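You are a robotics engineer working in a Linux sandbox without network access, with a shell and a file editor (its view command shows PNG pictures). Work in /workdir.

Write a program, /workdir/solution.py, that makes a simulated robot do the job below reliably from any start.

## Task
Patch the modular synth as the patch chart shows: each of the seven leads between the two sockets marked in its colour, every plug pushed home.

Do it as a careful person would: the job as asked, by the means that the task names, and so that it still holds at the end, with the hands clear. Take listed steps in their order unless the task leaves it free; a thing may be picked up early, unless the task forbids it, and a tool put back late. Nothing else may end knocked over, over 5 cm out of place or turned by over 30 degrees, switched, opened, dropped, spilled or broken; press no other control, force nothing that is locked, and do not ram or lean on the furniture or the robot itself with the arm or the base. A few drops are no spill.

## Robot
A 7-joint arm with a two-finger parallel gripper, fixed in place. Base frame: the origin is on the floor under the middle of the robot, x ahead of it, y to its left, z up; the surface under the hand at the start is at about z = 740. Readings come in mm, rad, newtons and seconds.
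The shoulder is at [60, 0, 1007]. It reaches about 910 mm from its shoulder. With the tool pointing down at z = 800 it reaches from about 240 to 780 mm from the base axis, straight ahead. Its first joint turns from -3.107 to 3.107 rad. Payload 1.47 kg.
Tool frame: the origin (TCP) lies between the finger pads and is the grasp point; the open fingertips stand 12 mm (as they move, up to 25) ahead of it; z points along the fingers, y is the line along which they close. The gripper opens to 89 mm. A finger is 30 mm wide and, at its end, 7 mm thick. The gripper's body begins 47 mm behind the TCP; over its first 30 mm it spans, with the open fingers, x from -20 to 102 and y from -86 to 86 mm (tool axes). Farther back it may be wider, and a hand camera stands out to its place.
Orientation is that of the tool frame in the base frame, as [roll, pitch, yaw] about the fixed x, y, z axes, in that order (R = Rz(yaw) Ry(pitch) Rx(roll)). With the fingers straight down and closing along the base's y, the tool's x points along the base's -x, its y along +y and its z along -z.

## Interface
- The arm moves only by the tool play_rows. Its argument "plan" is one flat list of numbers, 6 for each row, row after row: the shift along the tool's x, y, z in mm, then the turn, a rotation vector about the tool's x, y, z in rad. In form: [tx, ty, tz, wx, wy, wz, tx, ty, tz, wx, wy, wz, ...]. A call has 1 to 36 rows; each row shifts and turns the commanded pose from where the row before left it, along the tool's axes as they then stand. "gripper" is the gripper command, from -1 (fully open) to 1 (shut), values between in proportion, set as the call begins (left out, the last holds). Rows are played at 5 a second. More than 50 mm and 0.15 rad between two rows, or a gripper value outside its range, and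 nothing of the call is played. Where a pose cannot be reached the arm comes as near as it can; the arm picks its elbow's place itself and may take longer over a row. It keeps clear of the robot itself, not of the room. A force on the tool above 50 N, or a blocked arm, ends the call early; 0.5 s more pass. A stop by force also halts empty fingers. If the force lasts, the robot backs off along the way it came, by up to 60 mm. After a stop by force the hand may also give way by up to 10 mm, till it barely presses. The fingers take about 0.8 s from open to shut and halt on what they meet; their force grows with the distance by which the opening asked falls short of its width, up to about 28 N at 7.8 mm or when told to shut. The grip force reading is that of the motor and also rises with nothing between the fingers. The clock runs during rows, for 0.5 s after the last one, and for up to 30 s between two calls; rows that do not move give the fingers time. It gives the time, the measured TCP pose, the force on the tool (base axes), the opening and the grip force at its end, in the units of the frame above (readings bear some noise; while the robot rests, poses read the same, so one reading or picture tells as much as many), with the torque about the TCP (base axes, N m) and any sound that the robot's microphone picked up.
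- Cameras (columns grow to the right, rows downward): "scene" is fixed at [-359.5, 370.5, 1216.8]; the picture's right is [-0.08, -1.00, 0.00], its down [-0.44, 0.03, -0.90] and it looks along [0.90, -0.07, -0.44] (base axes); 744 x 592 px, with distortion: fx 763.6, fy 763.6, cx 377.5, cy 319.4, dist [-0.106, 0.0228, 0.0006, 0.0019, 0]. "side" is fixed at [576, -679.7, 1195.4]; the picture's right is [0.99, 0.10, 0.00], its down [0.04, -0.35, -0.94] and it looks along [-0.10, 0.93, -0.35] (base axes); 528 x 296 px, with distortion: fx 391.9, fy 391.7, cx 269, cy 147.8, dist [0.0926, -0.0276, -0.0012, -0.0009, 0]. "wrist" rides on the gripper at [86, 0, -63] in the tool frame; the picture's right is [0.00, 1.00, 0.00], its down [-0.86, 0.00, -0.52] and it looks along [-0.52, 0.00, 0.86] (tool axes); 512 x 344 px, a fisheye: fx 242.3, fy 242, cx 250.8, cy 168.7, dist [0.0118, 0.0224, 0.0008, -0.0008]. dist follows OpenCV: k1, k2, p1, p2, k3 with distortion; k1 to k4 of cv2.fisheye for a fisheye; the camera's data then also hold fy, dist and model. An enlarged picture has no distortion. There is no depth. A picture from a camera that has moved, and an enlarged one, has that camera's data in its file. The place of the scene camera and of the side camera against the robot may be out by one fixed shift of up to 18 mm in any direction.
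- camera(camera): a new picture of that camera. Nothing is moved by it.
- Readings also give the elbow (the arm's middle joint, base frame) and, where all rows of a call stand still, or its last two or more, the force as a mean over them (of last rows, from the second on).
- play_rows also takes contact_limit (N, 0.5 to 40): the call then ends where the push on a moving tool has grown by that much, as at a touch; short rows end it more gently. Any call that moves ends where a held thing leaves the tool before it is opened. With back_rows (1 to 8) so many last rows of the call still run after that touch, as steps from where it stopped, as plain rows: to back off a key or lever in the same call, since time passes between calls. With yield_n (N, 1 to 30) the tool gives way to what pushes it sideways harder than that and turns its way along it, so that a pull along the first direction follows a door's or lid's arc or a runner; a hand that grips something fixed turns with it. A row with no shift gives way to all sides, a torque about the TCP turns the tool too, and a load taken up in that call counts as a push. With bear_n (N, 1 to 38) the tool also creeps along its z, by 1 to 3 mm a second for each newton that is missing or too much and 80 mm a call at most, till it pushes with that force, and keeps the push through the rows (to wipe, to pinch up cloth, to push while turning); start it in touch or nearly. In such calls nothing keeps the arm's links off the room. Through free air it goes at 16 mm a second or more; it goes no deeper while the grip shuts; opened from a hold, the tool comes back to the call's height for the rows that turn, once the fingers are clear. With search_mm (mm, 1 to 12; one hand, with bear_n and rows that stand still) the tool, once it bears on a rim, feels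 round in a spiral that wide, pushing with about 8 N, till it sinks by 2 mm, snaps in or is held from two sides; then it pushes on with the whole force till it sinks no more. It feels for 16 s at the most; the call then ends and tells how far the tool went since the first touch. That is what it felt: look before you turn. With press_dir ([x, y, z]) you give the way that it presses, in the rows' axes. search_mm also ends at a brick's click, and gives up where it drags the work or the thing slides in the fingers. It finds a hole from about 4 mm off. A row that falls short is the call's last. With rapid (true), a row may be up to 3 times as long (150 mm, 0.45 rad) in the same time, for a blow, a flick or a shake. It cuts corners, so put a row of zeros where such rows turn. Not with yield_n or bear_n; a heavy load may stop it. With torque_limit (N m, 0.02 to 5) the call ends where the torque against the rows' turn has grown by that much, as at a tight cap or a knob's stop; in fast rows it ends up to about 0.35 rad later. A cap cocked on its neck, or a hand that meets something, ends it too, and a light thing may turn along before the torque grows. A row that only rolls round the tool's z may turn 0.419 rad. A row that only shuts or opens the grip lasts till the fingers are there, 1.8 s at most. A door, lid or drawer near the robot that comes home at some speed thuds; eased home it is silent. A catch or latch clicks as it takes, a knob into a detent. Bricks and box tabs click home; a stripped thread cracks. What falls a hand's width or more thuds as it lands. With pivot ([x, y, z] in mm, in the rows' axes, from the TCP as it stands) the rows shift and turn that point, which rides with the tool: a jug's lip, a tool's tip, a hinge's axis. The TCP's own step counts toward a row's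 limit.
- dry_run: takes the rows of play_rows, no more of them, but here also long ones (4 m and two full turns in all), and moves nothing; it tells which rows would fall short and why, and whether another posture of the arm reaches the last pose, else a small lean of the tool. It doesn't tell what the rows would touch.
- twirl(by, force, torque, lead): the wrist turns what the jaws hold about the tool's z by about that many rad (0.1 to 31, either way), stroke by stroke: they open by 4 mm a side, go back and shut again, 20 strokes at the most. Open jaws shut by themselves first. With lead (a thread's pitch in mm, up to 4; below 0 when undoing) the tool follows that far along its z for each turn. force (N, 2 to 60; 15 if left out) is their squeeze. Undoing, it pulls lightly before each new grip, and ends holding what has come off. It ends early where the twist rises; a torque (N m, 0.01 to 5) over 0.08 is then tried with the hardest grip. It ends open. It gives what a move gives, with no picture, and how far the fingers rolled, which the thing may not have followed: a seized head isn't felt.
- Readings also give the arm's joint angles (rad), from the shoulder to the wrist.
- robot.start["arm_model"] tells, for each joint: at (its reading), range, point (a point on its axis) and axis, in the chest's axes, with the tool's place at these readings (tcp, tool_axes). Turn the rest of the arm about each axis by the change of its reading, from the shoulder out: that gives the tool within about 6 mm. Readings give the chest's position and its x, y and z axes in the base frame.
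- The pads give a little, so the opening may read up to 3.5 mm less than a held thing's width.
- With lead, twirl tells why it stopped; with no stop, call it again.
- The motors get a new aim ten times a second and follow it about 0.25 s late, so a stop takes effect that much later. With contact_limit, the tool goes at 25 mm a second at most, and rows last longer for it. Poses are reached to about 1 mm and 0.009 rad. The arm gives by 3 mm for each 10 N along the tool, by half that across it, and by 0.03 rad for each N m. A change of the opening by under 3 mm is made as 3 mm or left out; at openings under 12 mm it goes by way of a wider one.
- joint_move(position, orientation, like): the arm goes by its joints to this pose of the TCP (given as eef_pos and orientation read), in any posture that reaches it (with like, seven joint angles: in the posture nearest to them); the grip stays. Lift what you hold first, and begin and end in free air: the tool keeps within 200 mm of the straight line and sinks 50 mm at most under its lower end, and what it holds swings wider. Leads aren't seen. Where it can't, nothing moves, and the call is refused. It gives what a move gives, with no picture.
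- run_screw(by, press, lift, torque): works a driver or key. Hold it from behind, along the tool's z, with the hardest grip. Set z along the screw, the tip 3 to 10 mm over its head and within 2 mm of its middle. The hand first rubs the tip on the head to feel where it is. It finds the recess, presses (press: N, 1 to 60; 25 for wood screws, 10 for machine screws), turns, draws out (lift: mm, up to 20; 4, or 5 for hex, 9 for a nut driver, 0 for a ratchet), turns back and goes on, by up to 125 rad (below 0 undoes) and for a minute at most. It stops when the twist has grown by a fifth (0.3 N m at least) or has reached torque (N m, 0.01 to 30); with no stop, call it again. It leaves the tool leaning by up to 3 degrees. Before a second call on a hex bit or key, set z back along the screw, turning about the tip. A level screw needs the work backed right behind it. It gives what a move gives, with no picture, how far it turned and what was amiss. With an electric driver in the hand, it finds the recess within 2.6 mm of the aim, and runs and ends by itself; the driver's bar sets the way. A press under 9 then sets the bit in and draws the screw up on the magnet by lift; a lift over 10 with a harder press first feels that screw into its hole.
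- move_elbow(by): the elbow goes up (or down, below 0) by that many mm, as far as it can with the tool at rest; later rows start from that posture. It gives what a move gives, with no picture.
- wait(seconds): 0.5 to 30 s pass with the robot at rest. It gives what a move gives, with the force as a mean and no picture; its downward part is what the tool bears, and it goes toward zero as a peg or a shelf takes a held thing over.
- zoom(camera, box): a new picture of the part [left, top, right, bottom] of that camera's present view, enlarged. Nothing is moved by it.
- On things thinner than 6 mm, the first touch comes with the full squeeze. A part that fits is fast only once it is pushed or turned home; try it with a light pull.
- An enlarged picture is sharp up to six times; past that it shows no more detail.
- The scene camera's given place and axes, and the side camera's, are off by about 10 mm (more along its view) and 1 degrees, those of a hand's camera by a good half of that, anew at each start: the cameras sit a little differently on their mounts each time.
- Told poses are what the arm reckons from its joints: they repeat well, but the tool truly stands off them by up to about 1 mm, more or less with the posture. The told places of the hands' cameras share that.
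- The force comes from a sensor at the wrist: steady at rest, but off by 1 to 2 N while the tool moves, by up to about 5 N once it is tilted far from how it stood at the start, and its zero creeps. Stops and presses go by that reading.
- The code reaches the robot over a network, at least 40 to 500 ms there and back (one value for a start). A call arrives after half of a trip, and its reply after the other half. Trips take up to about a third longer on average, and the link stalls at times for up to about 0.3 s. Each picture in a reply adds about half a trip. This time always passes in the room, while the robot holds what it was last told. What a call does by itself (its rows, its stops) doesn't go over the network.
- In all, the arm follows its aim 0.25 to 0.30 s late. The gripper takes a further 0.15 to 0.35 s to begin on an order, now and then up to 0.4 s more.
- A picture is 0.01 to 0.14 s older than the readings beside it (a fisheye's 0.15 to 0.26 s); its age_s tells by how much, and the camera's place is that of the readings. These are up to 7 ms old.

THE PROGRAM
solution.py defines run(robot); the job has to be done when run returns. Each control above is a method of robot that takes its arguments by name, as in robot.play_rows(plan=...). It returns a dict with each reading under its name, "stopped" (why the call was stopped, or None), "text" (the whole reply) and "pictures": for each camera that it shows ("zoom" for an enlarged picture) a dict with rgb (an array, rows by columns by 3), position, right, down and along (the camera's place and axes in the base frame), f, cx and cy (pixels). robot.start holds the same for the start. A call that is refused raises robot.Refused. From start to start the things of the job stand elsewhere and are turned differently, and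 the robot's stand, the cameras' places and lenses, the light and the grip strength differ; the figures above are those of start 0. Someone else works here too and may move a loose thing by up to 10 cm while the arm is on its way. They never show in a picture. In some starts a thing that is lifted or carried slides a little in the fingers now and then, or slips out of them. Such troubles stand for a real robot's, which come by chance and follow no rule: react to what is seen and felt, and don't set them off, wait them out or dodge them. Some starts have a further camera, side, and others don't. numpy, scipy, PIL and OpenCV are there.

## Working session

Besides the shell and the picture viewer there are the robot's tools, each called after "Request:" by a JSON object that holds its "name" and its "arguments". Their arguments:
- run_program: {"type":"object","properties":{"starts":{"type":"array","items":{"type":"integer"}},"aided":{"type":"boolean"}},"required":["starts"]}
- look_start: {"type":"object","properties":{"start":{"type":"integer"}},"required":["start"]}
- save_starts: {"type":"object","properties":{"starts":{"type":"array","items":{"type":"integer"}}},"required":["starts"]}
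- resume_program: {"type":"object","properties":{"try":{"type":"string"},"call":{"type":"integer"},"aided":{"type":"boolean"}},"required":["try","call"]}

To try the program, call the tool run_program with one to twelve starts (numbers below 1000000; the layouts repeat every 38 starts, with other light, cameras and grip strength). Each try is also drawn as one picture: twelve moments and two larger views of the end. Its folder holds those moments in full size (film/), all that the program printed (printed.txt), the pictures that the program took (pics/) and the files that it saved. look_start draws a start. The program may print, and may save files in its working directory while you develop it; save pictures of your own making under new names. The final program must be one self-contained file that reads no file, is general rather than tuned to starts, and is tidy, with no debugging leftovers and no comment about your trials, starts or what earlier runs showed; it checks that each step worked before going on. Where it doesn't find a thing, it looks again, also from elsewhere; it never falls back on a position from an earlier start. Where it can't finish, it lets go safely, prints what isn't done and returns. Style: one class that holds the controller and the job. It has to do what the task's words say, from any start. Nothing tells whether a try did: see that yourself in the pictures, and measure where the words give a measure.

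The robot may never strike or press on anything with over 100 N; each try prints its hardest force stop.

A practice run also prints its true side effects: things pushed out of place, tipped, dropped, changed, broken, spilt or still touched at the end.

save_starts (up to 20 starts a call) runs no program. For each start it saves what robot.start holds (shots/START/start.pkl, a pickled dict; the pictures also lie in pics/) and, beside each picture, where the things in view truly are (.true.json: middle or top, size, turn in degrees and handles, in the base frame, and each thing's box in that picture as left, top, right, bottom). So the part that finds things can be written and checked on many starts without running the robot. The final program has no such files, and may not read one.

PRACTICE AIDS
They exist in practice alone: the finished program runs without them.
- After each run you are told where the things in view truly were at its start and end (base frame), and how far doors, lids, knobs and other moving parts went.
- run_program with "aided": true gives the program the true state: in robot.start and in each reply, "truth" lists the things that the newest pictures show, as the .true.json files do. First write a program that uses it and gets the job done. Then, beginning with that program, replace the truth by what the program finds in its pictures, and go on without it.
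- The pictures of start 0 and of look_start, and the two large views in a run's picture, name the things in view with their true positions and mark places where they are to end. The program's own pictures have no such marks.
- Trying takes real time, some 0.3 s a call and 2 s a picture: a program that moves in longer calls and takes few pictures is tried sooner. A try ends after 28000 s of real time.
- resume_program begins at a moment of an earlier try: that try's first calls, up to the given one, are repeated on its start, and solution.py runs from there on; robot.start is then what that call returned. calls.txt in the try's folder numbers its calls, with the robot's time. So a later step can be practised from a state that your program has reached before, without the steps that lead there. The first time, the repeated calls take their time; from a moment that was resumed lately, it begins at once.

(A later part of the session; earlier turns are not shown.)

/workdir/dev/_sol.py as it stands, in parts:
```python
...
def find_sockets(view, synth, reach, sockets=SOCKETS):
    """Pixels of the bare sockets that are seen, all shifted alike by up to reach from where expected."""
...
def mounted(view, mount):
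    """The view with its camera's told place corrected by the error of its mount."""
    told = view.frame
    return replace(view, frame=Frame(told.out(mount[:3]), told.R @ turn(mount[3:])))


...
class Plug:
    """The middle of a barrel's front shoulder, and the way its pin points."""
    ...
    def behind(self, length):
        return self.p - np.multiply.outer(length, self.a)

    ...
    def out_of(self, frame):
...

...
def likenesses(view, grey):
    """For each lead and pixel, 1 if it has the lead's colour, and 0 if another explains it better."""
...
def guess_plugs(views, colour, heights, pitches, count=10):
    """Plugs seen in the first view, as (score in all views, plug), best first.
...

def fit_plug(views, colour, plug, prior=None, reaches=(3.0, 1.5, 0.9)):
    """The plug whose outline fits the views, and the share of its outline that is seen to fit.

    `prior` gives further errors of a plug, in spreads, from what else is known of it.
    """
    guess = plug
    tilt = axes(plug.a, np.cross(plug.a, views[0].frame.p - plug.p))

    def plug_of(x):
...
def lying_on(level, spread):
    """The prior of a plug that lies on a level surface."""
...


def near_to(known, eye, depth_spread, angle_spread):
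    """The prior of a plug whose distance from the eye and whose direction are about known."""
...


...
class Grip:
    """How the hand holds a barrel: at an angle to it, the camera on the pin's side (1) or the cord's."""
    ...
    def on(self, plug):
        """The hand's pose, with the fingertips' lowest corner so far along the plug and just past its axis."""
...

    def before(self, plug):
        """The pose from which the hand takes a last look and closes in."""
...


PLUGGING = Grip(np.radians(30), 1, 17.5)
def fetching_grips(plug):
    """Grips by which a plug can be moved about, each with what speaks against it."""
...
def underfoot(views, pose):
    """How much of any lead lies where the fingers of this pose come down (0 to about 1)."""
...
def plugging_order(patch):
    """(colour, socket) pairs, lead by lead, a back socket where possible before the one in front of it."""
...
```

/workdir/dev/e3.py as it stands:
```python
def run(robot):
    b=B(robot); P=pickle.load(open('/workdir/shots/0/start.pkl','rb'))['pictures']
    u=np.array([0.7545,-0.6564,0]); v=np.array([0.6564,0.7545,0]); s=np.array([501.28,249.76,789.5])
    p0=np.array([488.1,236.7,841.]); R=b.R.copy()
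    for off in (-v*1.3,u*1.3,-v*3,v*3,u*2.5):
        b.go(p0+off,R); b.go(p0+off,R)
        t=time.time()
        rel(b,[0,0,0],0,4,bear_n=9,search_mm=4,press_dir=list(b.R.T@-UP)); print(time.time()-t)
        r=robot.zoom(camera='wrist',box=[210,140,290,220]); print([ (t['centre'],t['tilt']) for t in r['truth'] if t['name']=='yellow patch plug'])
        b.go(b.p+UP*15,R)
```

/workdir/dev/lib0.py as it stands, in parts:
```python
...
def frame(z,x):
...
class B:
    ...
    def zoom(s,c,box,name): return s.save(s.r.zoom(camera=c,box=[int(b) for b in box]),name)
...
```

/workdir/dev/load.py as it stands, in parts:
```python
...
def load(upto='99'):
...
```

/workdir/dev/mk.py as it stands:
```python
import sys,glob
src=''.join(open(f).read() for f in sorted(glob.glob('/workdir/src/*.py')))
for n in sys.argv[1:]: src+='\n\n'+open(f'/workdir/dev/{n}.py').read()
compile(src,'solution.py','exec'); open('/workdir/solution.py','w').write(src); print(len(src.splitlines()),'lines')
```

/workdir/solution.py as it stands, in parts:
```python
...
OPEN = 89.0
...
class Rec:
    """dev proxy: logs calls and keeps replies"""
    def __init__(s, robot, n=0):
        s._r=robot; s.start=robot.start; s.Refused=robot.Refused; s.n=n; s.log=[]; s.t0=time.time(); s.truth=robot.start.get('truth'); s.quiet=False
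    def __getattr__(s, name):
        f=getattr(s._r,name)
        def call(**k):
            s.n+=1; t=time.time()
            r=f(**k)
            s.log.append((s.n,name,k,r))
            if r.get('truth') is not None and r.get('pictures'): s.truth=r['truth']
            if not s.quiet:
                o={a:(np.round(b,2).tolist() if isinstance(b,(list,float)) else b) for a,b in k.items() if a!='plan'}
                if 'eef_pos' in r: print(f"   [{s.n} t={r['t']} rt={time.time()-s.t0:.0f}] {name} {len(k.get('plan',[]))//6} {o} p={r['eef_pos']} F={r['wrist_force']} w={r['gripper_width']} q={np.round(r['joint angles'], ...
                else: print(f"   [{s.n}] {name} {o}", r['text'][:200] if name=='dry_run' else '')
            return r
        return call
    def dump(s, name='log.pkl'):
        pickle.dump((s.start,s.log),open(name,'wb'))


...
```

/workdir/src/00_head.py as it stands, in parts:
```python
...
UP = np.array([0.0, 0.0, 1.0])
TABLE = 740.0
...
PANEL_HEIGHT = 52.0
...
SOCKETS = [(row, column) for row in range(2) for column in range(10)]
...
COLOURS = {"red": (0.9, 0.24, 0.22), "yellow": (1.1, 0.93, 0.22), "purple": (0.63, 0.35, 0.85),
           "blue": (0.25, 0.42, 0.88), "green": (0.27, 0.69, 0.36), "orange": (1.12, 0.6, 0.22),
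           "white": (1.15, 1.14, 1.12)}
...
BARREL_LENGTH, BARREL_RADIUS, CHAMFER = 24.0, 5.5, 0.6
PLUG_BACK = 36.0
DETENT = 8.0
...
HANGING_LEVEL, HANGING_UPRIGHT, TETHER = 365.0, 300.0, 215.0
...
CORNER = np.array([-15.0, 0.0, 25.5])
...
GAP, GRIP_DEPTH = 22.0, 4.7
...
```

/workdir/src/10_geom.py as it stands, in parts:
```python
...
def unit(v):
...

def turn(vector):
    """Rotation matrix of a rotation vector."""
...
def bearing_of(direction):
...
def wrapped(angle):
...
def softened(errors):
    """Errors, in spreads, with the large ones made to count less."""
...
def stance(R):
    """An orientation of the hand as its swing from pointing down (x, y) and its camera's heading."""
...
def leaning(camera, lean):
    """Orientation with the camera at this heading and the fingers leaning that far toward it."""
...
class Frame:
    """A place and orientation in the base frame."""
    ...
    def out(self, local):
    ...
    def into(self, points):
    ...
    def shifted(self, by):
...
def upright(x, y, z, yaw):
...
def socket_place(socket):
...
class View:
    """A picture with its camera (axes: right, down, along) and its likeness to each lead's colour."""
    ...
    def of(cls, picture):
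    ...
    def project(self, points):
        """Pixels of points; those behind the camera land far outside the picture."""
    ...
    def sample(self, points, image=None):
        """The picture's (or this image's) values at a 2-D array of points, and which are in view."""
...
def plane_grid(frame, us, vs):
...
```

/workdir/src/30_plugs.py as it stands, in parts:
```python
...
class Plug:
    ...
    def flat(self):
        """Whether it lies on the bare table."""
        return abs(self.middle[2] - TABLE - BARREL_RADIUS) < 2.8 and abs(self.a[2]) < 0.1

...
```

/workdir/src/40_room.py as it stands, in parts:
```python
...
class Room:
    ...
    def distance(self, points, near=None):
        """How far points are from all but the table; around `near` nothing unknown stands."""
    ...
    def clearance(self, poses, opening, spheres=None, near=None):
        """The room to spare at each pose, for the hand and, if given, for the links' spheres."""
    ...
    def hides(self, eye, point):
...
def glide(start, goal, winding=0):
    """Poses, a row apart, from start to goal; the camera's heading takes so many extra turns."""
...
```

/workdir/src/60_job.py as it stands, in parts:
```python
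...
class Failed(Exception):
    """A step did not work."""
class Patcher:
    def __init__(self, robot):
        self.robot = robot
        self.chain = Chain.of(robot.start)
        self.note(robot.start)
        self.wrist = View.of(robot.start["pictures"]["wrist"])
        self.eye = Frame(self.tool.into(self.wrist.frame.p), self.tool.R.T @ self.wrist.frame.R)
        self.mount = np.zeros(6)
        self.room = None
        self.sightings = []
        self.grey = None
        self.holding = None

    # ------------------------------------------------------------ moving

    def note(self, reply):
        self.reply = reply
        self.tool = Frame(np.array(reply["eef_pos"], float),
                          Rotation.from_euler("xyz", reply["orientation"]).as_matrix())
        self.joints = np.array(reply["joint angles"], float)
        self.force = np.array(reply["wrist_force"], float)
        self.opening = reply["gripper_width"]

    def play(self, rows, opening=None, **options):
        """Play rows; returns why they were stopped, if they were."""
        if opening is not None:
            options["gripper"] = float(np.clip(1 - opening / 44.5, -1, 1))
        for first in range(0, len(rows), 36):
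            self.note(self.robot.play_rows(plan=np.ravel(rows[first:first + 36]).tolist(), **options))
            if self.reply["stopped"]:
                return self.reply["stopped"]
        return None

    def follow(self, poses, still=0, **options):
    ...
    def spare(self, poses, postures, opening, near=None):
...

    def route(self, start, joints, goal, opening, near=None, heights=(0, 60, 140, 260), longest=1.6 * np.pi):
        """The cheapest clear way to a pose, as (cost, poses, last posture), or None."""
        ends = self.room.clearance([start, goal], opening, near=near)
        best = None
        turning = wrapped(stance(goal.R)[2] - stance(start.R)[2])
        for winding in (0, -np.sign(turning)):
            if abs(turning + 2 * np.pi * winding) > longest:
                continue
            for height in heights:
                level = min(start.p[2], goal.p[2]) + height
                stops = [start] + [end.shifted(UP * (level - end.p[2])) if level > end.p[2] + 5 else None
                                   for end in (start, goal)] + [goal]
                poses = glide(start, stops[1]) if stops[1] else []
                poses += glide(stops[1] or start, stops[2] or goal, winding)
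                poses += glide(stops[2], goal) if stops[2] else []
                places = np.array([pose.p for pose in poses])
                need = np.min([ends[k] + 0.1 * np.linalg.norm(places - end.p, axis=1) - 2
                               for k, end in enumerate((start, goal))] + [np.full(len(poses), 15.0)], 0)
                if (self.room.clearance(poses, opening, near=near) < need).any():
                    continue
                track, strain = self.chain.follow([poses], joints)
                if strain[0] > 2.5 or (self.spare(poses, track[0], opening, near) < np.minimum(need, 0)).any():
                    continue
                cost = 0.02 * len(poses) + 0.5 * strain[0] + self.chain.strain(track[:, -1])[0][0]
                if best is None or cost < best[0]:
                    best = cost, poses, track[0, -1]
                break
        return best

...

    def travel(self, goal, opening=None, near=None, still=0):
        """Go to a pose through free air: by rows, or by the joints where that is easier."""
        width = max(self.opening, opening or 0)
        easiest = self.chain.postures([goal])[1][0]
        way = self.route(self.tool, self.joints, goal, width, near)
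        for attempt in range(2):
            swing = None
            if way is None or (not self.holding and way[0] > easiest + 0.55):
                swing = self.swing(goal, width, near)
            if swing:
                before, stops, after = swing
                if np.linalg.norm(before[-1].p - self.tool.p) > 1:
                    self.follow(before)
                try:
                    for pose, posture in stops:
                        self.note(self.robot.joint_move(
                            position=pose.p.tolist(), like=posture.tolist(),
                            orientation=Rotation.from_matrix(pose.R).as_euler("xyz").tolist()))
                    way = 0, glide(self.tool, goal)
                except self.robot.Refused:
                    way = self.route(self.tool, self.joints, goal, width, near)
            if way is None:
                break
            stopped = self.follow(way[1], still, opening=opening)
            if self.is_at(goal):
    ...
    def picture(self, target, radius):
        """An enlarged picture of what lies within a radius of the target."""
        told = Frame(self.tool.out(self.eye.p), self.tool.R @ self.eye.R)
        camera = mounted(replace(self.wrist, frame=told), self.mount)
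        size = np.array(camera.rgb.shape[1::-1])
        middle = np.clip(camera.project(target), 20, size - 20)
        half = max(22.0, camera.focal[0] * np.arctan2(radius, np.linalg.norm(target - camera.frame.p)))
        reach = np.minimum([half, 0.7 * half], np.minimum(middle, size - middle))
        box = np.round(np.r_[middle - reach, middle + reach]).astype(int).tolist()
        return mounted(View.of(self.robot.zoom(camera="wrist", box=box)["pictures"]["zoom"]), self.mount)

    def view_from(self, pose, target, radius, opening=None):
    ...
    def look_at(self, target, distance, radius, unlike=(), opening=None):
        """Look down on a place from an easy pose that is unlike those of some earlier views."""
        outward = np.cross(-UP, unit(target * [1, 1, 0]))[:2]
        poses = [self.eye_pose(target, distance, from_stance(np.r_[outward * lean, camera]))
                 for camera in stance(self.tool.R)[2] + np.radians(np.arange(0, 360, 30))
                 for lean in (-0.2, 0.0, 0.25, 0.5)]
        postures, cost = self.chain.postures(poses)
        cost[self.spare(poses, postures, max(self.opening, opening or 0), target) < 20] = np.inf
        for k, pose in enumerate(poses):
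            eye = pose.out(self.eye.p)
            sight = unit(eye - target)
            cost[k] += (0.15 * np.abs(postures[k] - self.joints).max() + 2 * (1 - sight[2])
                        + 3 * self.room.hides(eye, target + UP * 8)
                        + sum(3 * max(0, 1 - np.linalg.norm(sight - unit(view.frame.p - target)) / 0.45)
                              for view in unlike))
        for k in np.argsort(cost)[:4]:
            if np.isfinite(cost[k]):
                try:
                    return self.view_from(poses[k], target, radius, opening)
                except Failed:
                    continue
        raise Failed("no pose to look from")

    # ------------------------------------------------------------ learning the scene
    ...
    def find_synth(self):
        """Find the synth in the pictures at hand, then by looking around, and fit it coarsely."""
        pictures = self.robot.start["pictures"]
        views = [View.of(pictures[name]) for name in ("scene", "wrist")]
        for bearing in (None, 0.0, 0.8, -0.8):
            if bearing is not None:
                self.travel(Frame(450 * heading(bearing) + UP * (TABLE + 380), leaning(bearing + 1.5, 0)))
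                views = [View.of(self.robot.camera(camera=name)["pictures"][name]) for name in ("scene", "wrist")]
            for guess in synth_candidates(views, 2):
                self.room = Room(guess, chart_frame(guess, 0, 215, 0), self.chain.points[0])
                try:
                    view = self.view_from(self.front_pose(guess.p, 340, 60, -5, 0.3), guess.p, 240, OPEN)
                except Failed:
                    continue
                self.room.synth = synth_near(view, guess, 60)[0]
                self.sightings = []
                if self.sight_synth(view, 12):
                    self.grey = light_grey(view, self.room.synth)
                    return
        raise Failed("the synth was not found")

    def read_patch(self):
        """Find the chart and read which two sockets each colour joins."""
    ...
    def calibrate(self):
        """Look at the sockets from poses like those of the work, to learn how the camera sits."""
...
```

```bash
cd /workdir; python3 - <<'E'
s=open('src/60_job.py').read()
s=s.replace('''        self.grey = None
        self.holding = None
''','''        self.grey = None
        self.patch = {}
        self.hints = {colour: [] for colour in COLOURS}
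        self.litter = Litter()
        self.handy = None
        self.held = None
        self.grip = None
''')
s=s.replace("if way is None or (not self.holding and way[0] > easiest + 0.55):","if (way is None and not tethered) or (not self.held and way[0] > easiest + 0.55):")
s=s.replace("def travel(self, goal, opening=None, near=None, still=0):","def travel(self, goal, opening=None, near=None, still=0, tethered=False):")
s=s.replace("""        way = self.route(self.tool, self.joints, goal, width, near)
        for attempt""","""        way = self.route(self.tool, self.joints, goal, width, near, (0, 40) if tethered else (0, 60, 140, 260))
        for attempt""")
s=s.replace("def route(self, start, joints, goal, opening, near=None, heights=(0, 60, 140, 260), longest=1.6 * np.pi):","def route(self, start, joints, goal, opening, near=None, heights=(0, 60, 140, 260)):").replace("> longest:","> 1.6 * np.pi:")
s=s.replace('''        if opening is not None:
            options["gripper"]''','''        if opening is not None and abs(opening - self.opening) > 1.5:
            options["gripper"]''')
s=s.replace('''        return mounted(View.of(self.robot.zoom(camera="wrist", box=box)["pictures"]["zoom"]), self.mount)
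''','''        view = mounted(View.of(self.robot.zoom(camera="wrist", box=box)["pictures"]["zoom"]), self.mount)
        if self.grey is not None:
            view.likes = likenesses(view, self.grey)
        return view
''')
s=s.replace("guess.p, 240, OPEN)","guess.p, 240)")
s=s.replace('''                try:
                    return self.view_from(poses[k], target, radius, opening)
                except Failed:
                    continue
''','''                try:
                    view = self.view_from(poses[k], target, radius, opening)
                except Failed:
                    continue
                self.litter.note(view, self.grey)
                return view
''')
open('src/60_job.py','w').write(s)
E
cat >> src/40_room.py <<'E'


class Litter:
    """A map of where each lead was last seen to lie on the table."""
    CELL, LOW, HIGH = 4.0, np.array([-200.0, -800.0]), np.array([900.0, 800.0])

    def __init__(self):
        columns, rows = ((self.HIGH - self.LOW) / self.CELL).astype(int)
        self.maps = {colour: np.zeros((rows, columns), bool) for colour in COLOURS}

    def note(self, view, grey):
        grid = plane_grid(upright(0, 0, TABLE + 3, 0), *(np.arange(low, high, self.CELL)
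                                                         for low, high in zip(self.LOW, self.HIGH)))
        rgb, valid = view.sample(grid)
        valid &= rgb.sum(-1) > 0.33 * grey.sum()
        for colour, like in view.likes.items():
            self.maps[colour][valid] = view.sample(grid, cv2.dilate(like, np.ones((3, 3))))[0][valid] > 0.6

    def at(self, points, but):
        """Whether any lead but one lies at these points."""
        others = np.any([seen for colour, seen in self.maps.items() if colour != but], 0)
        cells = np.round((points[..., :2] - self.LOW) / self.CELL).astype(int)
        return others[np.clip(cells[..., 1], 0, len(others) - 1), np.clip(cells[..., 0], 0, others.shape[1] - 1)]
E
cat > src/62_find.py <<'E'

    # ------------------------------------------------------------ finding loose plugs

    def anchor(self, colour):
        """The back of the lead's plug that is in a socket already, or None."""
        for socket in self.patch[colour]:
            if socket in self.room.plugs:
                return self.room.synth.out(socket_place(socket) + UP * PLUG_BACK)
        return None

    def is_loose(self, colour, plug):
        """Whether a loose plug of this lead could be there."""
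        u, v, _ = self.room.synth.into(plug.middle)
        anchor = self.anchor(colour)
        if anchor is not None and not 35 < np.linalg.norm(plug.middle - anchor) < 360:
            return False
        return abs(u) < 480 and abs(v) < 330 and self.room.distance(plug.middle[None], plug.middle)[0] > -2

    def survey(self, places=((-290, -10), (0, -150), (290, -10)), distance=400):
        """Look over the table and note where each lead's plugs seem to be."""
        seen = {colour: [] for colour in COLOURS}
        for u, v in places:
            try:
                view = self.look_at(self.room.synth.out([u, v, -PANEL_HEIGHT]), distance, 0.72 * distance, opening=GAP)
            except Failed:
                continue
            for colour in COLOURS:
                for level in (TABLE, TABLE + PANEL_HEIGHT):
                    for score, plug in guess_plugs([view], colour, [level + BARREL_RADIUS], [0.0], 6):
                        hidden = self.room.hides(view.frame.p, plug.middle)
                        on_top = self.room.distance(plug.middle[None] - UP * 20, plug.middle)[0] < 10
                        if score > 0.4 and self.is_loose(colour, plug) and not hidden and (level == TABLE or on_top):
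                            seen[colour].append((score - 0.2 * (level > TABLE), plug.middle))
        for colour, spots in seen.items():
            self.hints[colour] = []
            for _, place in sorted(spots, key=lambda spot: -spot[0]):
                if all(np.linalg.norm(place - other) > 70 for other in self.hints[colour]):
                    self.hints[colour].append(place)

    def plugs_near(self, colour, target):
        """The lead's loose plugs around a place, each with the two views that show it."""
        views = [self.look_at(target, 290, 150, opening=GAP)]
        for _ in range(2):
            views.append(self.look_at(target, 270, 140, views, GAP))
            found = []
            for pair in ([views[-1], earlier] for earlier in views[:-1]):
                for score, plug in guess_plugs(pair, colour, TABLE + np.arange(5.5, 90, 7),
                                               np.radians([-75, -50, -25, 0, 25]), 6):
                    if score > 0.45 and self.is_loose(colour, plug):
                        plug, share = fit_plug(pair, colour, plug)
                        if share > 0.6 and score + share > 1.35:
                            found.append((plug, pair))
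            if found:
                return found
        return []

    def locate(self, colour):
        """Look for the lead's loose plugs where they were last, then all over the table."""
        for places in (None, ((0, -120), (-290, -10), (290, -10)), ((-170, 30), (170, 30), (-250, -170), (250, -170))):
            if places:
                self.survey(places)
            for target in self.hints[colour][:3]:
                try:
                    found = self.plugs_near(colour, target)
                except Failed:
                    continue
                if found:
                    self.hints[colour] = [found[0][0].middle]
                    return found
        raise Failed(f"no loose {colour} plug was found")
E
cat > src/64_take.py <<'E'

    # ------------------------------------------------------------ taking a plug

    def awkwardness(self, poses, opening, near=None):
        """The strain of the easiest posture at each pose; infinite where there is no room."""
        cost = np.full(len(poses), np.inf)
        free = np.flatnonzero(self.room.clearance(poses, opening, near=near) > 1)
        if len(free):
            chosen = [poses[k] for k in free]
            postures, strain = self.chain.postures(chosen)
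            cost[free] = np.where(self.spare(chosen, postures, opening, near) > 1, strain, np.inf)
        return cost

    def best_grips(self, found):
        """(plug, grip) pairs, best first; a grip for plugging is preferred to one for fetching."""
        options = []
        for plug, views in found:
            grips = fetching_grips(plug) + [(-1.6, PLUGGING)] * plug.flat
            poses = [grip.on(plug) for _, grip in grips]
            strains = np.maximum(self.awkwardness(poses, GAP, plug.middle),
                                 self.awkwardness([grip.before(plug) for _, grip in grips], GAP, plug.middle))
            for (cost, grip), pose, strain in zip(grips, poses, strains):
                if strain < 3:
                    options.append((cost + strain + 3 * underfoot(views, pose) + 0.3 * (not plug.flat), plug, grip))
        return [(plug, grip) for _, plug, grip in sorted(options, key=lambda option: option[0])]

    def nudge(self, goal, tolerance):
        """Correct the tool's pose until it is within a tolerance of a goal close by."""
        for _ in range(3):
            self.follow(glide(self.tool, goal), 2)
            if self.reply["stopped"]:
                raise Failed(self.reply["stopped"])
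            if np.linalg.norm(self.tool.out(CORNER) - goal.out(CORNER)) < tolerance:
                return

    def feel(self, way, length, limit=3.0, step=1.0):
        """Go straight on in small steps; returns whether something was touched."""
        count = int(np.ceil(length / step))
        return bool(self.play([np.r_[way @ self.tool.R * length / count, 0, 0, 0]] * count, contact_limit=limit))

    def shift(self, by, **options):
        return self.follow(glide(self.tool, self.tool.shifted(by)), **options)

    def grasp(self, colour, plug, grip):
        """Take a last look at a plug, feel for what it lies on, and close the fingers on it."""
        view = self.view_from(grip.before(plug), plug.middle, 42, GAP)
        prior = lying_on(TABLE, 0.6) if plug.flat else near_to(plug, view.frame.p, 1.5, 0.04)
        seen, share = fit_plug([view], colour, plug, prior, (5.0, 2.5, 1.2))
        if share < 0.45 or np.linalg.norm(seen.middle - plug.middle) > 7:
            raise Failed(f"the {colour} plug is not where it was")
        plug = Plug(seen.p * [1, 1, 0] + UP * (TABLE + BARREL_RADIUS), unit(seen.a * [1, 1, 0])) if plug.flat else seen
        pose, down = grip.on(plug), UP * -1 if plug.flat else grip.down(plug)
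        self.nudge(pose.shifted(-16 * down), 1.5)
        self.shift(pose.p - 6 * down - self.tool.p)
        touched = self.feel(down, 9 if plug.flat else 6, step=1.2)
        short = (pose.p - self.tool.p) @ down
        if short > 2.2:
            self.follow(glide(self.tool, grip.before(plug)))
            raise Failed(f"the fingers met something beside the {colour} plug")
        if touched:
            self.shift(-0.8 * down)
        self.play([np.zeros(6)] * 2, opening=0)
        self.held, self.grip = plug.into(pose), grip
        if not 8.5 < self.opening < 12:
            self.release()
            raise Failed(f"the fingers did not close on the {colour} plug's barrel")

    def release(self):
        """Open the fingers and draw them back."""
        self.play([np.zeros(6)] * 3, opening=GAP)
        self.held = None
        self.follow(glide(self.tool, self.tool.shifted(UP * 16))
                    + glide(self.tool.shifted(UP * 16), self.tool.shifted(UP * 40 - 30 * self.tool.R[:, 2])))

    def holding_at(self, place, R):
        return Frame(place - R @ self.held.middle, R)

    def carry(self, goal, tethered=False, near=None, still=0):
        self.travel(goal, near=near, still=still, tethered=tethered)
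        if self.opening < 3.5:
            raise Failed("the plug slipped out")

    def handy_spots(self):
        """Ways for a plug to lie before the synth so that it is easily taken, with their costs."""
        if self.handy is None:
            synth, turns = self.room.synth, np.radians([-15, 0, 15, 30, 45])
            spots = [Plug(synth.out([u, v, BARREL_RADIUS - PANEL_HEIGHT]),
                          synth.R @ [sign * np.cos(angle), np.sin(angle), 0])
                     for u in range(-270, 271, 30) for v in (-100, -120, -145, -170)
                     for sign in (1, -1) for angle in turns]
            strain = np.minimum(self.awkwardness([PLUGGING.on(spot) for spot in spots], GAP), 4).reshape(-1, len(turns))
            cost = 0.5 * strain + 0.25 * (np.roll(strain, 1, 1) + np.roll(strain, -1, 1))
            cost[:, [0, -1]] = np.inf
            self.handy = [(c, spot) for c, spot in zip(cost.ravel(), spots) if c < 2]
        return self.handy

    def free_spots(self, colour, anchor, toward):
        """Handy spots, best first: clear of other leads, near a socket and within the cord's reach."""
        costs, spots = zip(*self.handy_spots())
        p, a = np.array([spot.p for spot in spots]), np.array([spot.a for spot in spots])
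        along, across = (ticks.reshape(-1, 1) for ticks in np.meshgrid(np.arange(-40, 81, 5), np.arange(-35, 36, 5)))
        around = p[:, None] - along * a[:, None] + across * np.cross(UP, a)[:, None]
        weights = np.exp(-((along[:, 0] - 15) / 45) ** 2 - (across[:, 0] / 25) ** 2)
        costs = costs + 25 * self.litter.at(around, colour) @ weights / weights.sum()
        costs += np.linalg.norm(p - toward, axis=1) / 600
        if anchor is not None:
            cord = p - PLUG_BACK * a - anchor
            costs += np.maximum(0, np.linalg.norm(cord, axis=1) - TETHER + 35) / 15
            costs += np.maximum(0, 20 - (cord * a).sum(1)) / 80
        return [spots[k] for k in np.argsort(costs)]

    def hoist(self, height):
        """Lift the whole lead by the held plug, and take it around the synth to its front."""
        synth, R = self.room.synth, leaning(stance(self.tool.R)[2], 0)
        above = self.tool.out(self.held.middle) * [1, 1, 0]
        above *= np.clip(np.linalg.norm(above), 270, 620) / np.linalg.norm(above)
        self.carry(self.holding_at(above + UP * (TABLE + height), R), near=self.tool.p)
        u, v, w = synth.into(above + UP * (TABLE + height))
        if v > -90 and abs(u) > 150:
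            self.carry(self.holding_at(synth.out([np.sign(u) * max(abs(u), 250), -130, w]), R))

    def lay_down(self, colour, socket):
        """Lay the held plug on a handy spot."""
        synth, anchor = self.room.synth, self.anchor(colour)
        grip = replace(self.grip, roll=0.0)
        self.follow(glide(self.tool, self.grip.before(self.held.out_of(self.tool))))
        if anchor is None:
            self.hoist(HANGING_LEVEL)
        else:
            self.carry(Frame(self.tool.p * [1, 1, 0] + UP * (TABLE + 135), self.tool.R), True)
        spots = self.free_spots(colour, anchor, synth.out(socket_place(socket)))[:12]
        spot = spots[np.argmin(0.1 * np.arange(len(spots)) + self.awkwardness([grip.on(s) for s in spots], GAP))]
        pose = grip.on(spot)
        if anchor is None:
            u, v, w = synth.into(spot.behind(230) + UP * HANGING_LEVEL)
            self.carry(self.holding_at(synth.out([np.clip(u, -380, 380), max(v, -190), w]), pose.R))
        else:
            self.carry(pose.shifted(UP * 90), True)
        self.carry(pose.shifted(UP * 10), True)
        self.feel(-UP, 11, step=1.5)
        self.hints[colour] = [spot.middle]
        self.release()

    def take(self, colour, socket):
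        """Get a plug of this lead into the grip for plugging, first laying it handy if need be."""
        for _ in range(4):
            options = self.best_grips(self.locate(colour))
            if not options:
                raise Failed(f"the {colour} plug cannot be reached")
            self.grasp(colour, *options[0])
            if self.grip is PLUGGING:
                return self.measure_held(colour)
            self.lay_down(colour, socket)
        raise Failed(f"the {colour} plug does not stay where it is laid")

    def measure_held(self, colour):
        """See how the plug, still on the table, lies in the fingers."""
        guess = self.held.out_of(self.tool)
        level = self.tool.out(CORNER)[2] + GRIP_DEPTH - BARREL_RADIUS
        plug, share = fit_plug([self.picture(guess.behind(8), 24)], colour, guess, lying_on(level, 0.35),
                               (3.0, 1.5, 0.7, 0.5))
        if share < 0.5:
            raise Failed(f"the {colour} plug is not seen in the fingers")
        self.held = plug.into(self.tool)
E
cat > src/66_plug.py <<'E'

    # ------------------------------------------------------------ plugging in

    def presenting(self, tip, camera):
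        """The pose in which the held plug stands upright with its tip at a place."""
        R = leaning(camera, -PLUGGING.angle)
        R = turn(np.cross(R @ self.held.a, -UP)) @ R
        return Frame(tip - R @ self.held.tip, R)

    def pushing(self, place, camera, lean):
        """The pose with the fingertips just behind the barrel of a plug that stands at a place."""
        R = leaning(camera, -lean)
        return Frame(place + UP * (BARREL_LENGTH + 4) - R @ (CORNER * [0, 1, 1]), R)

    def camera_for(self, socket):
        """The camera's heading that leaves most room, and is easiest, for plugging into a socket."""
        place = self.room.synth.out(socket_place(socket))
        sides = np.radians([0, -12, 12, -25, 25, -40, 40, -55, 55])
        cameras = bearing_of(-self.room.synth.R[:, 1]) + sides
        poses = [self.presenting(place - UP * (DETENT - 4), camera) for camera in cameras]
        room = self.room.clearance(poses, 18)
        cost = self.chain.postures(poses)[1] + 0.6 * np.abs(sides) + np.maximum(0, 3 - room)
        return cameras[cost.argmin()]

    def bring(self, colour, socket, camera):
        """Take the held plug to above a socket, minding where the rest of its lead goes."""
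        synth, anchor = self.room.synth, self.anchor(colour)
        place = synth.out(socket_place(socket))
        self.shift(UP * 60)
        if anchor is None:
            self.hoist(HANGING_UPRIGHT)
            spot = self.free_spots(colour, place + UP * PLUG_BACK, place)[0]
            R = leaning(min((bearing_of(sign * synth.R[:, 0]) for sign in (1, -1)),
                            key=lambda way: abs(wrapped(way - stance(self.tool.R)[2]))), 0)
            start = spot.tip * [1, 1, 0] + 30 * R[:, 0] + UP * (TABLE + HANGING_UPRIGHT)
            self.carry(self.holding_at(start, R))
            self.carry(self.holding_at(start - UP * 40, R), True, still=3)
            self.carry(self.holding_at(start - UP * 125 - 100 * spot.a, R), True)
            self.hints[colour] = [spot.middle]
        else:
            middle = (synth.into(anchor)[0] + socket_place(socket)[0]) / 2
            for v, height in ((-40, 140), (85, 130), (85, 85)):
                self.carry(self.presenting(synth.out([middle, v, height]), camera), True)
        self.carry(self.presenting(place + UP * 48, camera), True, still=2)

    def socket_in(self, view, socket, reach):
        """Where a socket is, by the bare sockets that a close view shows around it."""
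        synth = self.room.synth
        near = [other for other in SOCKETS if abs(other[1] - socket[1]) <= 2 and other not in self.room.plugs]
        found = find_sockets(view, synth, reach, near)
        if not found:
            raise Failed("no socket is seen")
        places, pixels = synth.out([socket_place(other) for other in found]), np.array(list(found.values()))
        scale = view.frame.into(places)[:, 2:] / view.focal

        def misfits(shift):
            return np.r_[softened(((view.project(places + shift) - pixels) * scale).ravel() / 0.07),
                         shift / [reach, reach, 1.0]]

        shift = optimize.least_squares(misfits, np.zeros(3)).x
        return synth.out(socket_place(socket)) + shift, found

    def aim(self, colour, socket, reach):
        """Look at the held plug and the socket under it; returns where the socket is."""
        guess = self.held.out_of(self.tool)
        place, found = self.socket_in(self.picture(self.room.synth.out(socket_place(socket)), 62), socket, reach)
        view = self.picture(guess.behind(8), 24)
        plug, share = fit_plug([view], colour, guess, near_to(guess, view.frame.p, 0.3, 0.02), (3.0, 1.5, 0.7, 0.5))
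        if share < 0.5:
            raise Failed(f"the {colour} plug has turned in the fingers")
        self.held = plug.into(self.tool)
        return place

    def set_in(self, colour, socket, camera):
        """Set the held plug into a socket, down to the detent."""
        place = self.aim(colour, socket, 15)
        self.nudge(self.presenting(place + UP * 9, camera), 1.0)
        place = self.aim(colour, socket, 5)
        for miss in range(4):
            self.nudge(self.presenting(place + UP * 2.5, camera), 0.25)
            self.feel(-UP, 6.5)
            if self.tool.out(self.held.tip)[2] < place[2] - 1.6:
                self.feel(-UP, DETENT + 1.5 - place[2] + self.tool.out(self.held.tip)[2], 9)
                return self.tool.out(self.held.p)
            self.shift(UP * 9, still=2)
            place = self.aim(colour, socket, 5)
        raise Failed(f"the {colour} plug did not find its socket")

    def push_home(self, shoulder, camera):
        """Take a standing plug behind its barrel and push until it snaps; returns whether it did."""
        self.play([np.zeros(6)] * 3, opening=18)
        self.held = None
        self.nudge(self.pushing(shoulder, camera, 0.0), 0.6)
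        self.play([np.zeros(6)] * 2, opening=0)
        snapped = False
        for force in (14, 22, 30, 38):
            self.play([np.zeros(6)] * 6, bear_n=force, yield_n=1, press_dir=(-UP @ self.tool.R).tolist())
            snapped = "snap" in str(self.reply.get("heard"))
            if snapped:
                break
        self.shift(UP * 0.3 * max(0, self.force[2]))
        self.play([np.zeros(6)] * 3, opening=GAP)
        self.shift(UP * 60)
        return snapped

    def plug_in(self, colour, socket):
        self.take(colour, socket)
        camera = self.camera_for(socket)
        self.bring(colour, socket, camera)
        shoulder = self.set_in(colour, socket, camera)
        snapped = self.push_home(shoulder, camera)
        self.room.plugs += (socket,)
        return snapped

    def prepare(self):
        self.find_synth()
        self.patch = self.read_patch()
        self.calibrate()
        self.survey()
E
cat > dev/rec.py <<'E'
import pickle, time, sys, os, traceback
np.set_printoptions(precision=2, suppress=True, linewidth=200)
LOG=open('log.txt','a',buffering=1)
def log(*a): print(*a,file=LOG)
class Rec:
    """dev proxy: logs calls"""
    def __init__(s, robot, n=0):
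        s._r=robot; s.start=robot.start; s.Refused=robot.Refused; s.n=n; s.t0=time.time(); s.truth=robot.start.get('truth'); s.t=robot.start.get('t',0); s.maxf=0
    def __getattr__(s, name):
        f=getattr(s._r,name)
        def call(**k):
            s.n+=1
            try: r=f(**k)
            except s.Refused as e: log(f'   [{s.n}] {name} REFUSED',str(e)[:150]); raise
            if r.get('truth') is not None and r.get('pictures'): s.truth=r['truth']
            o={a:(np.round(b,2).tolist() if isinstance(b,(list,float)) else b) for a,b in k.items() if a not in('plan','like','orientation','position','press_dir')}
            if 'eef_pos' in r:
                s.t=r['t']
                log(f"   [{s.n} t={r['t']}] {name} {len(k.get('plan',[]))//6} {o or ''} p={r['eef_pos']} F={r['wrist_force']} w={r['gripper_width']} q={np.round(r['joint angles'],1).tolist()}", r.get('heard',''), (r['stopped'] or '')[:70], r.get('fell short',''))
            else: log(f"   [{s.n}] {name} {o}")
            return r
        return call
def fmt(x):
    if isinstance(x,Plug): return f'Plug({x.p},{x.a})'
    if isinstance(x,Grip): return f'Grip({np.degrees(x.angle):.0f},{x.side},{x.along:.0f},{np.degrees(x.roll):.0f})'
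    if isinstance(x,View): return 'V'
    if isinstance(x,Frame): return f'F({x.p})'
    if isinstance(x,(list,tuple)): return '['+','.join(fmt(y) for y in x[:4])+']'
    if isinstance(x,dict): return str(list(x))
    if isinstance(x,(float,np.floating)): return f'{x:.2f}'
    return str(x)
J=[None]
def checkpoint(tag):
    j=J[0]; d={k:v for k,v in j.__dict__.items() if k not in('robot','reply')}
    d['sightings']=[(replace(v,rgb=v.rgb[:,:,:0],likes=None),f) for v,f in d['sightings']]
    d['litter']={c:np.packbits(m) for c,m in j.litter.maps.items()}
    def plain(x):
        if hasattr(x,'__dataclass_fields__'): return ('@',type(x).__name__,{k:plain(v) for k,v in x.__dict__.items()})
        if isinstance(x,dict): return {k:plain(v) for k,v in x.items()}
        if isinstance(x,(list,tuple)): return type(x)(plain(y) for y in x)
        return x
    os.makedirs('ck',exist_ok=True); pickle.dump(plain(d),open(f'ck_{j.robot.n}.pkl','wb')); log(f'CK {j.robot.n} {tag}')
def restore(robot,tr,n):
    def back(x):
        if isinstance(x,tuple) and len(x)==3 and isinstance(x[0],str) and x[0]=='@': return globals()[x[1]](**{k:back(v) for k,v in x[2].items()})
        if isinstance(x,dict): return {k:back(v) for k,v in x.items()}
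        if isinstance(x,(list,tuple)): return type(x)(back(y) for y in x)
        return x
    j=Patcher.__new__(Patcher); j.__dict__=back(pickle.load(open(f'/workdir/runs/{tr}/ck_{n}.pkl','rb')))
    L=Litter()
    for c,m in j.litter.items(): L.maps[c]=np.unpackbits(m)[:L.maps[c].size].reshape(L.maps[c].shape).astype(bool)
    j.litter=L; j.robot=Rec(robot,n); j.reply=robot.start
    if j.grip==PLUGGING: j.grip=PLUGGING
    J[0]=j; return j
SNAP=set()
def snap(tag,cams=('scene',)):
    j=J[0]
    for cam in cams:
        try:
            v=View.of(J[1]['pictures'][cam]); c=v.project(j.room.synth.out([0,-50,40])); s=v.focal[0]*270/np.linalg.norm(j.room.synth.p-v.frame.p)
            H,W=v.rgb.shape[:2]
            r=j.robot.zoom(camera=cam,box=[int(max(0,c[0]-s)),int(max(0,c[1]-.8*s)),int(min(W,c[0]+s)),int(min(H,c[1]+.8*s))])
            cv2.imwrite(f'd_{j.robot.n:04d}_{tag}.jpg',r['pictures']['zoom']['rgb'][...,::-1])
        except Exception as e: log('snap failed',e)
def trace(owner,names):
    for name in names:
        def wrap(f,name=name):
            def g(*a,**k):
                args=a[1:] if owner is Patcher else a
                if owner is Patcher: log(f'> {name}',*map(fmt,args))
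                try: r=f(*a,**k)
                except Failed as e: log(f'! {name} Failed: {e}'); raise
                j=J[0]
                if r is not None or name in('measure_held',): log(f'< {name}',fmt(r),*(['held',fmt(j.held)] if name in('aim','measure_held') else []))
                if name in SNAP: snap(name)
                return r
            return g
        if owner is Patcher: setattr(Patcher,name,wrap(getattr(Patcher,name)))
        else: globals()[name]=wrap(globals()[name])
trace(Patcher,'find_synth read_patch calibrate survey locate plugs_near grasp release hoist lay_down take measure_held bring aim socket_in set_in push_home plug_in camera_for sight_synth'.split())
trace(None,['fit_plug'])
E
cat > dev/e6.py <<'E'
def run(robot):
    j=Patcher(Rec(robot)); J[0]=j; J.append(robot.start)
    SNAP.update('grasp hoist lay_down bring set_in push_home'.split())
    try:
        j.prepare(); checkpoint('prepared')
        for colour,socket in plugging_order(j.patch)[:2]:
            print(colour,socket,j.plug_in(colour,socket),j.robot.t); checkpoint(f'{colour} {socket}')
    except Exception: print(traceback.format_exc()[-900:])
E
python3 dev/mk.py rec e6
```

```text
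1562 lines
```

Request:
{"name": "run_program", "arguments": {"starts": [0]}}

```text
start 0: the program ran to its end; ended at 57 s after 27 calls; force stops 0; side effects: none; picture: runs/014_start0/film.png
truly, at the start (base frame, mm): red patch lead middle [283.0, 505.0, 742.0]; red patch plug middle [331.0, 419.0, 745.0], turned -135.0 degrees; red patch plug middle [364.0, 448.0, 745.0], turned -135.0 degrees; yellow patch lead middle [489.0, -21.0, 742.0]; yellow patch plug middle [442.0, 67.0, 745.0], turned -162.0 degrees; yellow patch plug middle [485.0, 79.0, 745.0], turned -162.0 degrees; purple patch lead middle [802.0, -9.0, 742.0]; purple patch plug middle [735.0, 65.0, 745.0], turned -148.0 degrees; purple patch plug middle [773.0, 86.0, 745.0], turned -147.0 degrees; blue patch lead middle [153.0, 332.0, 742.0]; blue patch plug middle [233.0, 273.0, 745.0], turned -111.0 degrees; blue patch plug middle [250.0, 314.0, 745.0], turned -111.0 degrees; green patch lead middle [442.0, 588.0, 742.0]; green patch plug middle [495.0, 503.0, 745.0], turned -132.0 degrees; green patch plug middle [526.0, 534.0, 745.0], turned -132.0 degrees; orange patch lead middle [719.0, -47.0, 742.0]
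truly, at the end (base frame, mm): red patch lead middle [283.0, 505.0, 742.0]; red patch plug middle [331.0, 419.0, 745.0], turned -135.0 degrees; red patch plug middle [364.0, 448.0, 745.0], turned -135.0 degrees; yellow patch lead middle [489.0, -21.0, 742.0]; yellow patch plug middle [442.0, 67.0, 745.0], turned -162.0 degrees; yellow patch plug middle [485.0, 79.0, 745.0], turned -162.0 degrees; purple patch lead middle [802.0, -9.0, 742.0]; purple patch plug middle [735.0, 65.0, 745.0], turned -148.0 degrees; purple patch plug middle [773.0, 86.0, 745.0], turned -147.0 degrees; blue patch lead middle [153.0, 332.0, 742.0]; blue patch plug middle [233.0, 273.0, 745.0], turned -111.0 degrees; blue patch plug middle [250.0, 314.0, 745.0], turned -111.0 degrees; green patch lead middle [442.0, 588.0, 742.0]; green patch plug middle [495.0, 503.0, 745.0], turned -132.0 degrees; green patch plug middle [526.0, 534.0, 745.0], turned -132.0 degrees; orange patch lead middle [719.0, -47.0, 742.0]
Traceback (most recent call last):
  File "solution.py", line 1561, in run
    print(colour,socket,j.plug_in(colour,socket),j.robot.t); checkpoint(f'{colour} {socket}')
                        ~~~~~~~~~^^^^^^^^^^^^^^^
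  File "solution.py", line 1542, in g
    try: r=f(*a,**k)
           ~^^^^^^^^
  File "solution.py", line 1457, in plug_in
    self.take(colour, socket)
    ~~~~~~~~~^^^^^^^^^^^^^^^^
  File "solution.py", line 1542, in g
    try: r=f(*a,**k)
           ~^^^^^^^^
  File "solution.py", line 1333, in take
    options = self.best_grips(self.locate(colour))
  File "solution.py", line 1204, in best_grips
    grips = fetching_grips(plug) + [(-1.6, PLUGGING)] * plug.flat
                                   ~~~~~~~~~~~~~~~~~~~^~~~~~~~~~~
TypeError: can't multiply sequence by non-int of type 'numpy.bool'
```

```bash
cd /workdir; sed -i 's/return abs(self.middle\[2\] - TABLE - BARREL_RADIUS) < 2.8 and abs(self.a\[2\]) < 0.1/return bool(abs(self.middle[2] - TABLE - BARREL_RADIUS) < 2.8 and abs(self.a[2]) < 0.1)/' src/30_plugs.py; wc -l src/*; ls runs/014_start0; cut -c1-190 runs/014_start0/log.txt | tail -32; tail -5 runs/014_start0/calls.txt
```

```text
   52 src/00_head.py
  141 src/10_geom.py
   79 src/15_arm.py
  142 src/20_synth.py
   58 src/25_chart.py
  199 src/30_plugs.py
  121 src/40_room.py
   67 src/45_grips.py
  257 src/60_job.py
   70 src/62_find.py
  164 src/64_take.py
  119 src/66_plug.py
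 1469 total
calls.txt
ck
ck_23.pkl
film
film.png
log.txt
pics
printed.txt
solution.py
   [12 t=24.9] play_rows 6  p=[558.9, 138.1, 880.5] F=[-0.4, 0.8, -1.1] w=88.8 q=[0.3, 0.2, -0.1, 2.2, 0.8, 0.7, 1.4]   
   [13] zoom {'camera': 'wrist', 'box': [113, 39, 382, 227]}
> sight_synth V 8
< sight_synth True
   [14 t=29.1] play_rows 13  p=[491.8, 237.2, 928.1] F=[-0.4, 0.3, -1.0] w=88.8 q=[0.6, 0.1, 0.1, 2.1, -0.6, 0.9, 1.7]   
   [15] zoom {'camera': 'wrist', 'box': [114, 42, 384, 230]}
> sight_synth V 8
< sight_synth True
   [16 t=36.3] play_rows 27  p=[513.0, 217.3, 928.7] F=[0.6, -0.4, 0.5] w=88.8 q=[0.2, 0.3, 0.1, 1.8, 0.3, 1.3, -2.3]   
   [17] zoom {'camera': 'wrist', 'box': [113, 41, 382, 230]}
> sight_synth V 8
< sight_synth True
> survey
   [18 t=40.1] play_rows 11 {'gripper': 0.51} p=[280.7, 452.2, 1057.0] F=[0.2, -0.6, 0.4] w=22.1 q=[0.7, 0.3, 0.5, 1.4, -0.1, 1.7, -2.3]   
   [19] zoom {'camera': 'wrist', 'box': [97, 2, 400, 214]}
   [20 t=44.1] play_rows 10  p=[439.1, 151.6, 1056.8] F=[0.5, -0.5, 0.4] w=22.1 q=[0.2, -0.1, 0.2, 1.8, 0.0, 1.6, -2.1]   
   [21] zoom {'camera': 'wrist', 'box': [98, 3, 400, 214]}
   [22 t=48.1] play_rows 11  p=[640.3, 57.0, 1052.4] F=[-0.5, 0.4, -1.0] w=22.1 q=[0.1, 0.2, 0.0, 1.7, -0.0, 1.1, -1.3]   
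   [23] zoom {'camera': 'wrist', 'box': [96, 2, 398, 213]}
CK 23 prepared
> plug_in purple [1,0]
> take purple [1,0]
> locate purple
> plugs_near purple [773.62  85.94 745.5 ]
   [24 t=51.5] play_rows 6  p=[720.6, 80.3, 952.0] F=[-0.7, 0.4, -1.0] w=22.1 q=[0.1, 0.5, -0.0, 1.5, 0.0, 0.9, -0.7]   
   [25] zoom {'camera': 'wrist', 'box': [132, 26, 363, 187]}
   [26 t=56.0] play_rows 14  p=[677.0, 80.0, 913.9] F=[-0.6, 1.0, -1.9] w=22.1 q=[0.4, 0.3, -0.3, 2.0, 0.2, 0.3, 0.7]   
   [27] zoom {'camera': 'wrist', 'box': [132, 24, 364, 186]}
< fit_plug [Plug([730.34  75.32 744.67],[-0.49  0.87 -0.01]),1.00]
< fit_plug [Plug([769.14  97.14 744.18],[-0.49  0.87 -0.01]),1.00]
< plugs_near [[Plug([730.34  75.32 744.67],[-0.49  0.87 -0.01]),[V,V]],[Plug([769.14  97.14 744.18],[-0.49  0.87 -0.01]),[V,V]]]
< locate [[Plug([730.34  75.32 744.67],[-0.49  0.87 -0.01]),[V,V]],[Plug([769.14  97.14 744.18],[-0.49  0.87 -0.01]),[V,V]]]
23 48.5 s zoom
24 51.5 s play_rows
25 51.8 s zoom
26 56.0 s play_rows
27 56.4 s zoom
```

```bash
cd /workdir; cat > dev/e7.py <<'E'
def run(robot):
    j=restore(robot,'014_start0',23); J.append(pickle.load(open('/workdir/shots/0/start.pkl','rb')))
    SNAP.update('grasp hoist lay_down bring set_in push_home'.split())
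    try:
        for colour,socket in plugging_order(j.patch)[:2]:
            print(colour,socket,j.plug_in(colour,socket),j.robot.t); checkpoint(f'{colour} {socket}')
    except Exception: print(traceback.format_exc()[-500:])
E
python3 dev/mk.py rec e7
```

```text
1561 lines
```

Request:
{"name": "resume_program", "arguments": {"try": "014_start0", "call": 23}}

```text
start 0: the program ran to its end; ended at 182 s after 82 calls; force stops 0; side effects: none; picture: runs/015_start0/film.png
truly, at the start (base frame, mm): red patch lead middle [283.0, 505.0, 742.0]; red patch plug middle [331.0, 419.0, 745.0], turned -135.0 degrees; red patch plug middle [364.0, 448.0, 745.0], turned -135.0 degrees; yellow patch lead middle [489.0, -21.0, 742.0]; yellow patch plug middle [442.0, 67.0, 745.0], turned -162.0 degrees; yellow patch plug middle [485.0, 79.0, 745.0], turned -162.0 degrees; purple patch lead middle [802.0, -9.0, 742.0]; purple patch plug middle [735.0, 65.0, 745.0], turned -148.0 degrees; purple patch plug middle [773.0, 86.0, 745.0], turned -147.0 degrees; blue patch lead middle [153.0, 332.0, 742.0]; blue patch plug middle [233.0, 273.0, 745.0], turned -111.0 degrees; blue patch plug middle [250.0, 314.0, 745.0], turned -111.0 degrees; green patch lead middle [442.0, 588.0, 742.0]; green patch plug middle [495.0, 503.0, 745.0], turned -132.0 degrees; green patch plug middle [526.0, 534.0, 745.0], turned -132.0 degrees; orange patch lead middle [719.0, -47.0, 742.0]
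truly, at the end (base frame, mm): red patch lead middle [283.0, 505.0, 742.0]; red patch plug middle [331.0, 419.0, 745.0], turned -135.0 degrees; red patch plug middle [364.0, 448.0, 745.0], turned -135.0 degrees; yellow patch lead middle [492.0, -19.0, 743.0]; yellow patch plug middle [440.0, 68.0, 746.0], turned -161.0 degrees; yellow patch plug middle [485.0, 79.0, 746.0], turned -161.0 degrees; purple patch lead middle [371.0, 63.0, 744.0]; purple patch plug middle [338.0, 205.0, 747.0], turned -79.0 degrees; purple patch plug middle [497.0, -11.0, 746.0], turned 105.0 degrees; blue patch lead middle [153.0, 332.0, 742.0]; blue patch plug middle [233.0, 273.0, 745.0], turned -111.0 degrees; blue patch plug middle [250.0, 314.0, 745.0], turned -111.0 degrees; green patch lead middle [442.0, 588.0, 742.0]; green patch plug middle [495.0, 503.0, 745.0], turned -132.0 degrees; green patch plug middle [526.0, 534.0, 745.0], turned -132.0 degrees; orange patch lead middle [719.0, -47.0, 742.0]
socket}')
                        ~~~~~~~~~^^^^^^^^^^^^^^^
  File "solution.py", line 1542, in g
    try: r=f(*a,**k)
           ~^^^^^^^^
  File "solution.py", line 1457, in plug_in
    self.take(colour, socket)
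    ~~~~~~~~~^^^^^^^^^^^^^^^^
  File "solution.py", line 1542, in g
    try: r=f(*a,**k)
           ~^^^^^^^^
  File "solution.py", line 1340, in take
    raise Failed(f"the {colour} plug does not stay where it is laid")
<run_path>.Failed: the purple plug does not stay where it is laid
```

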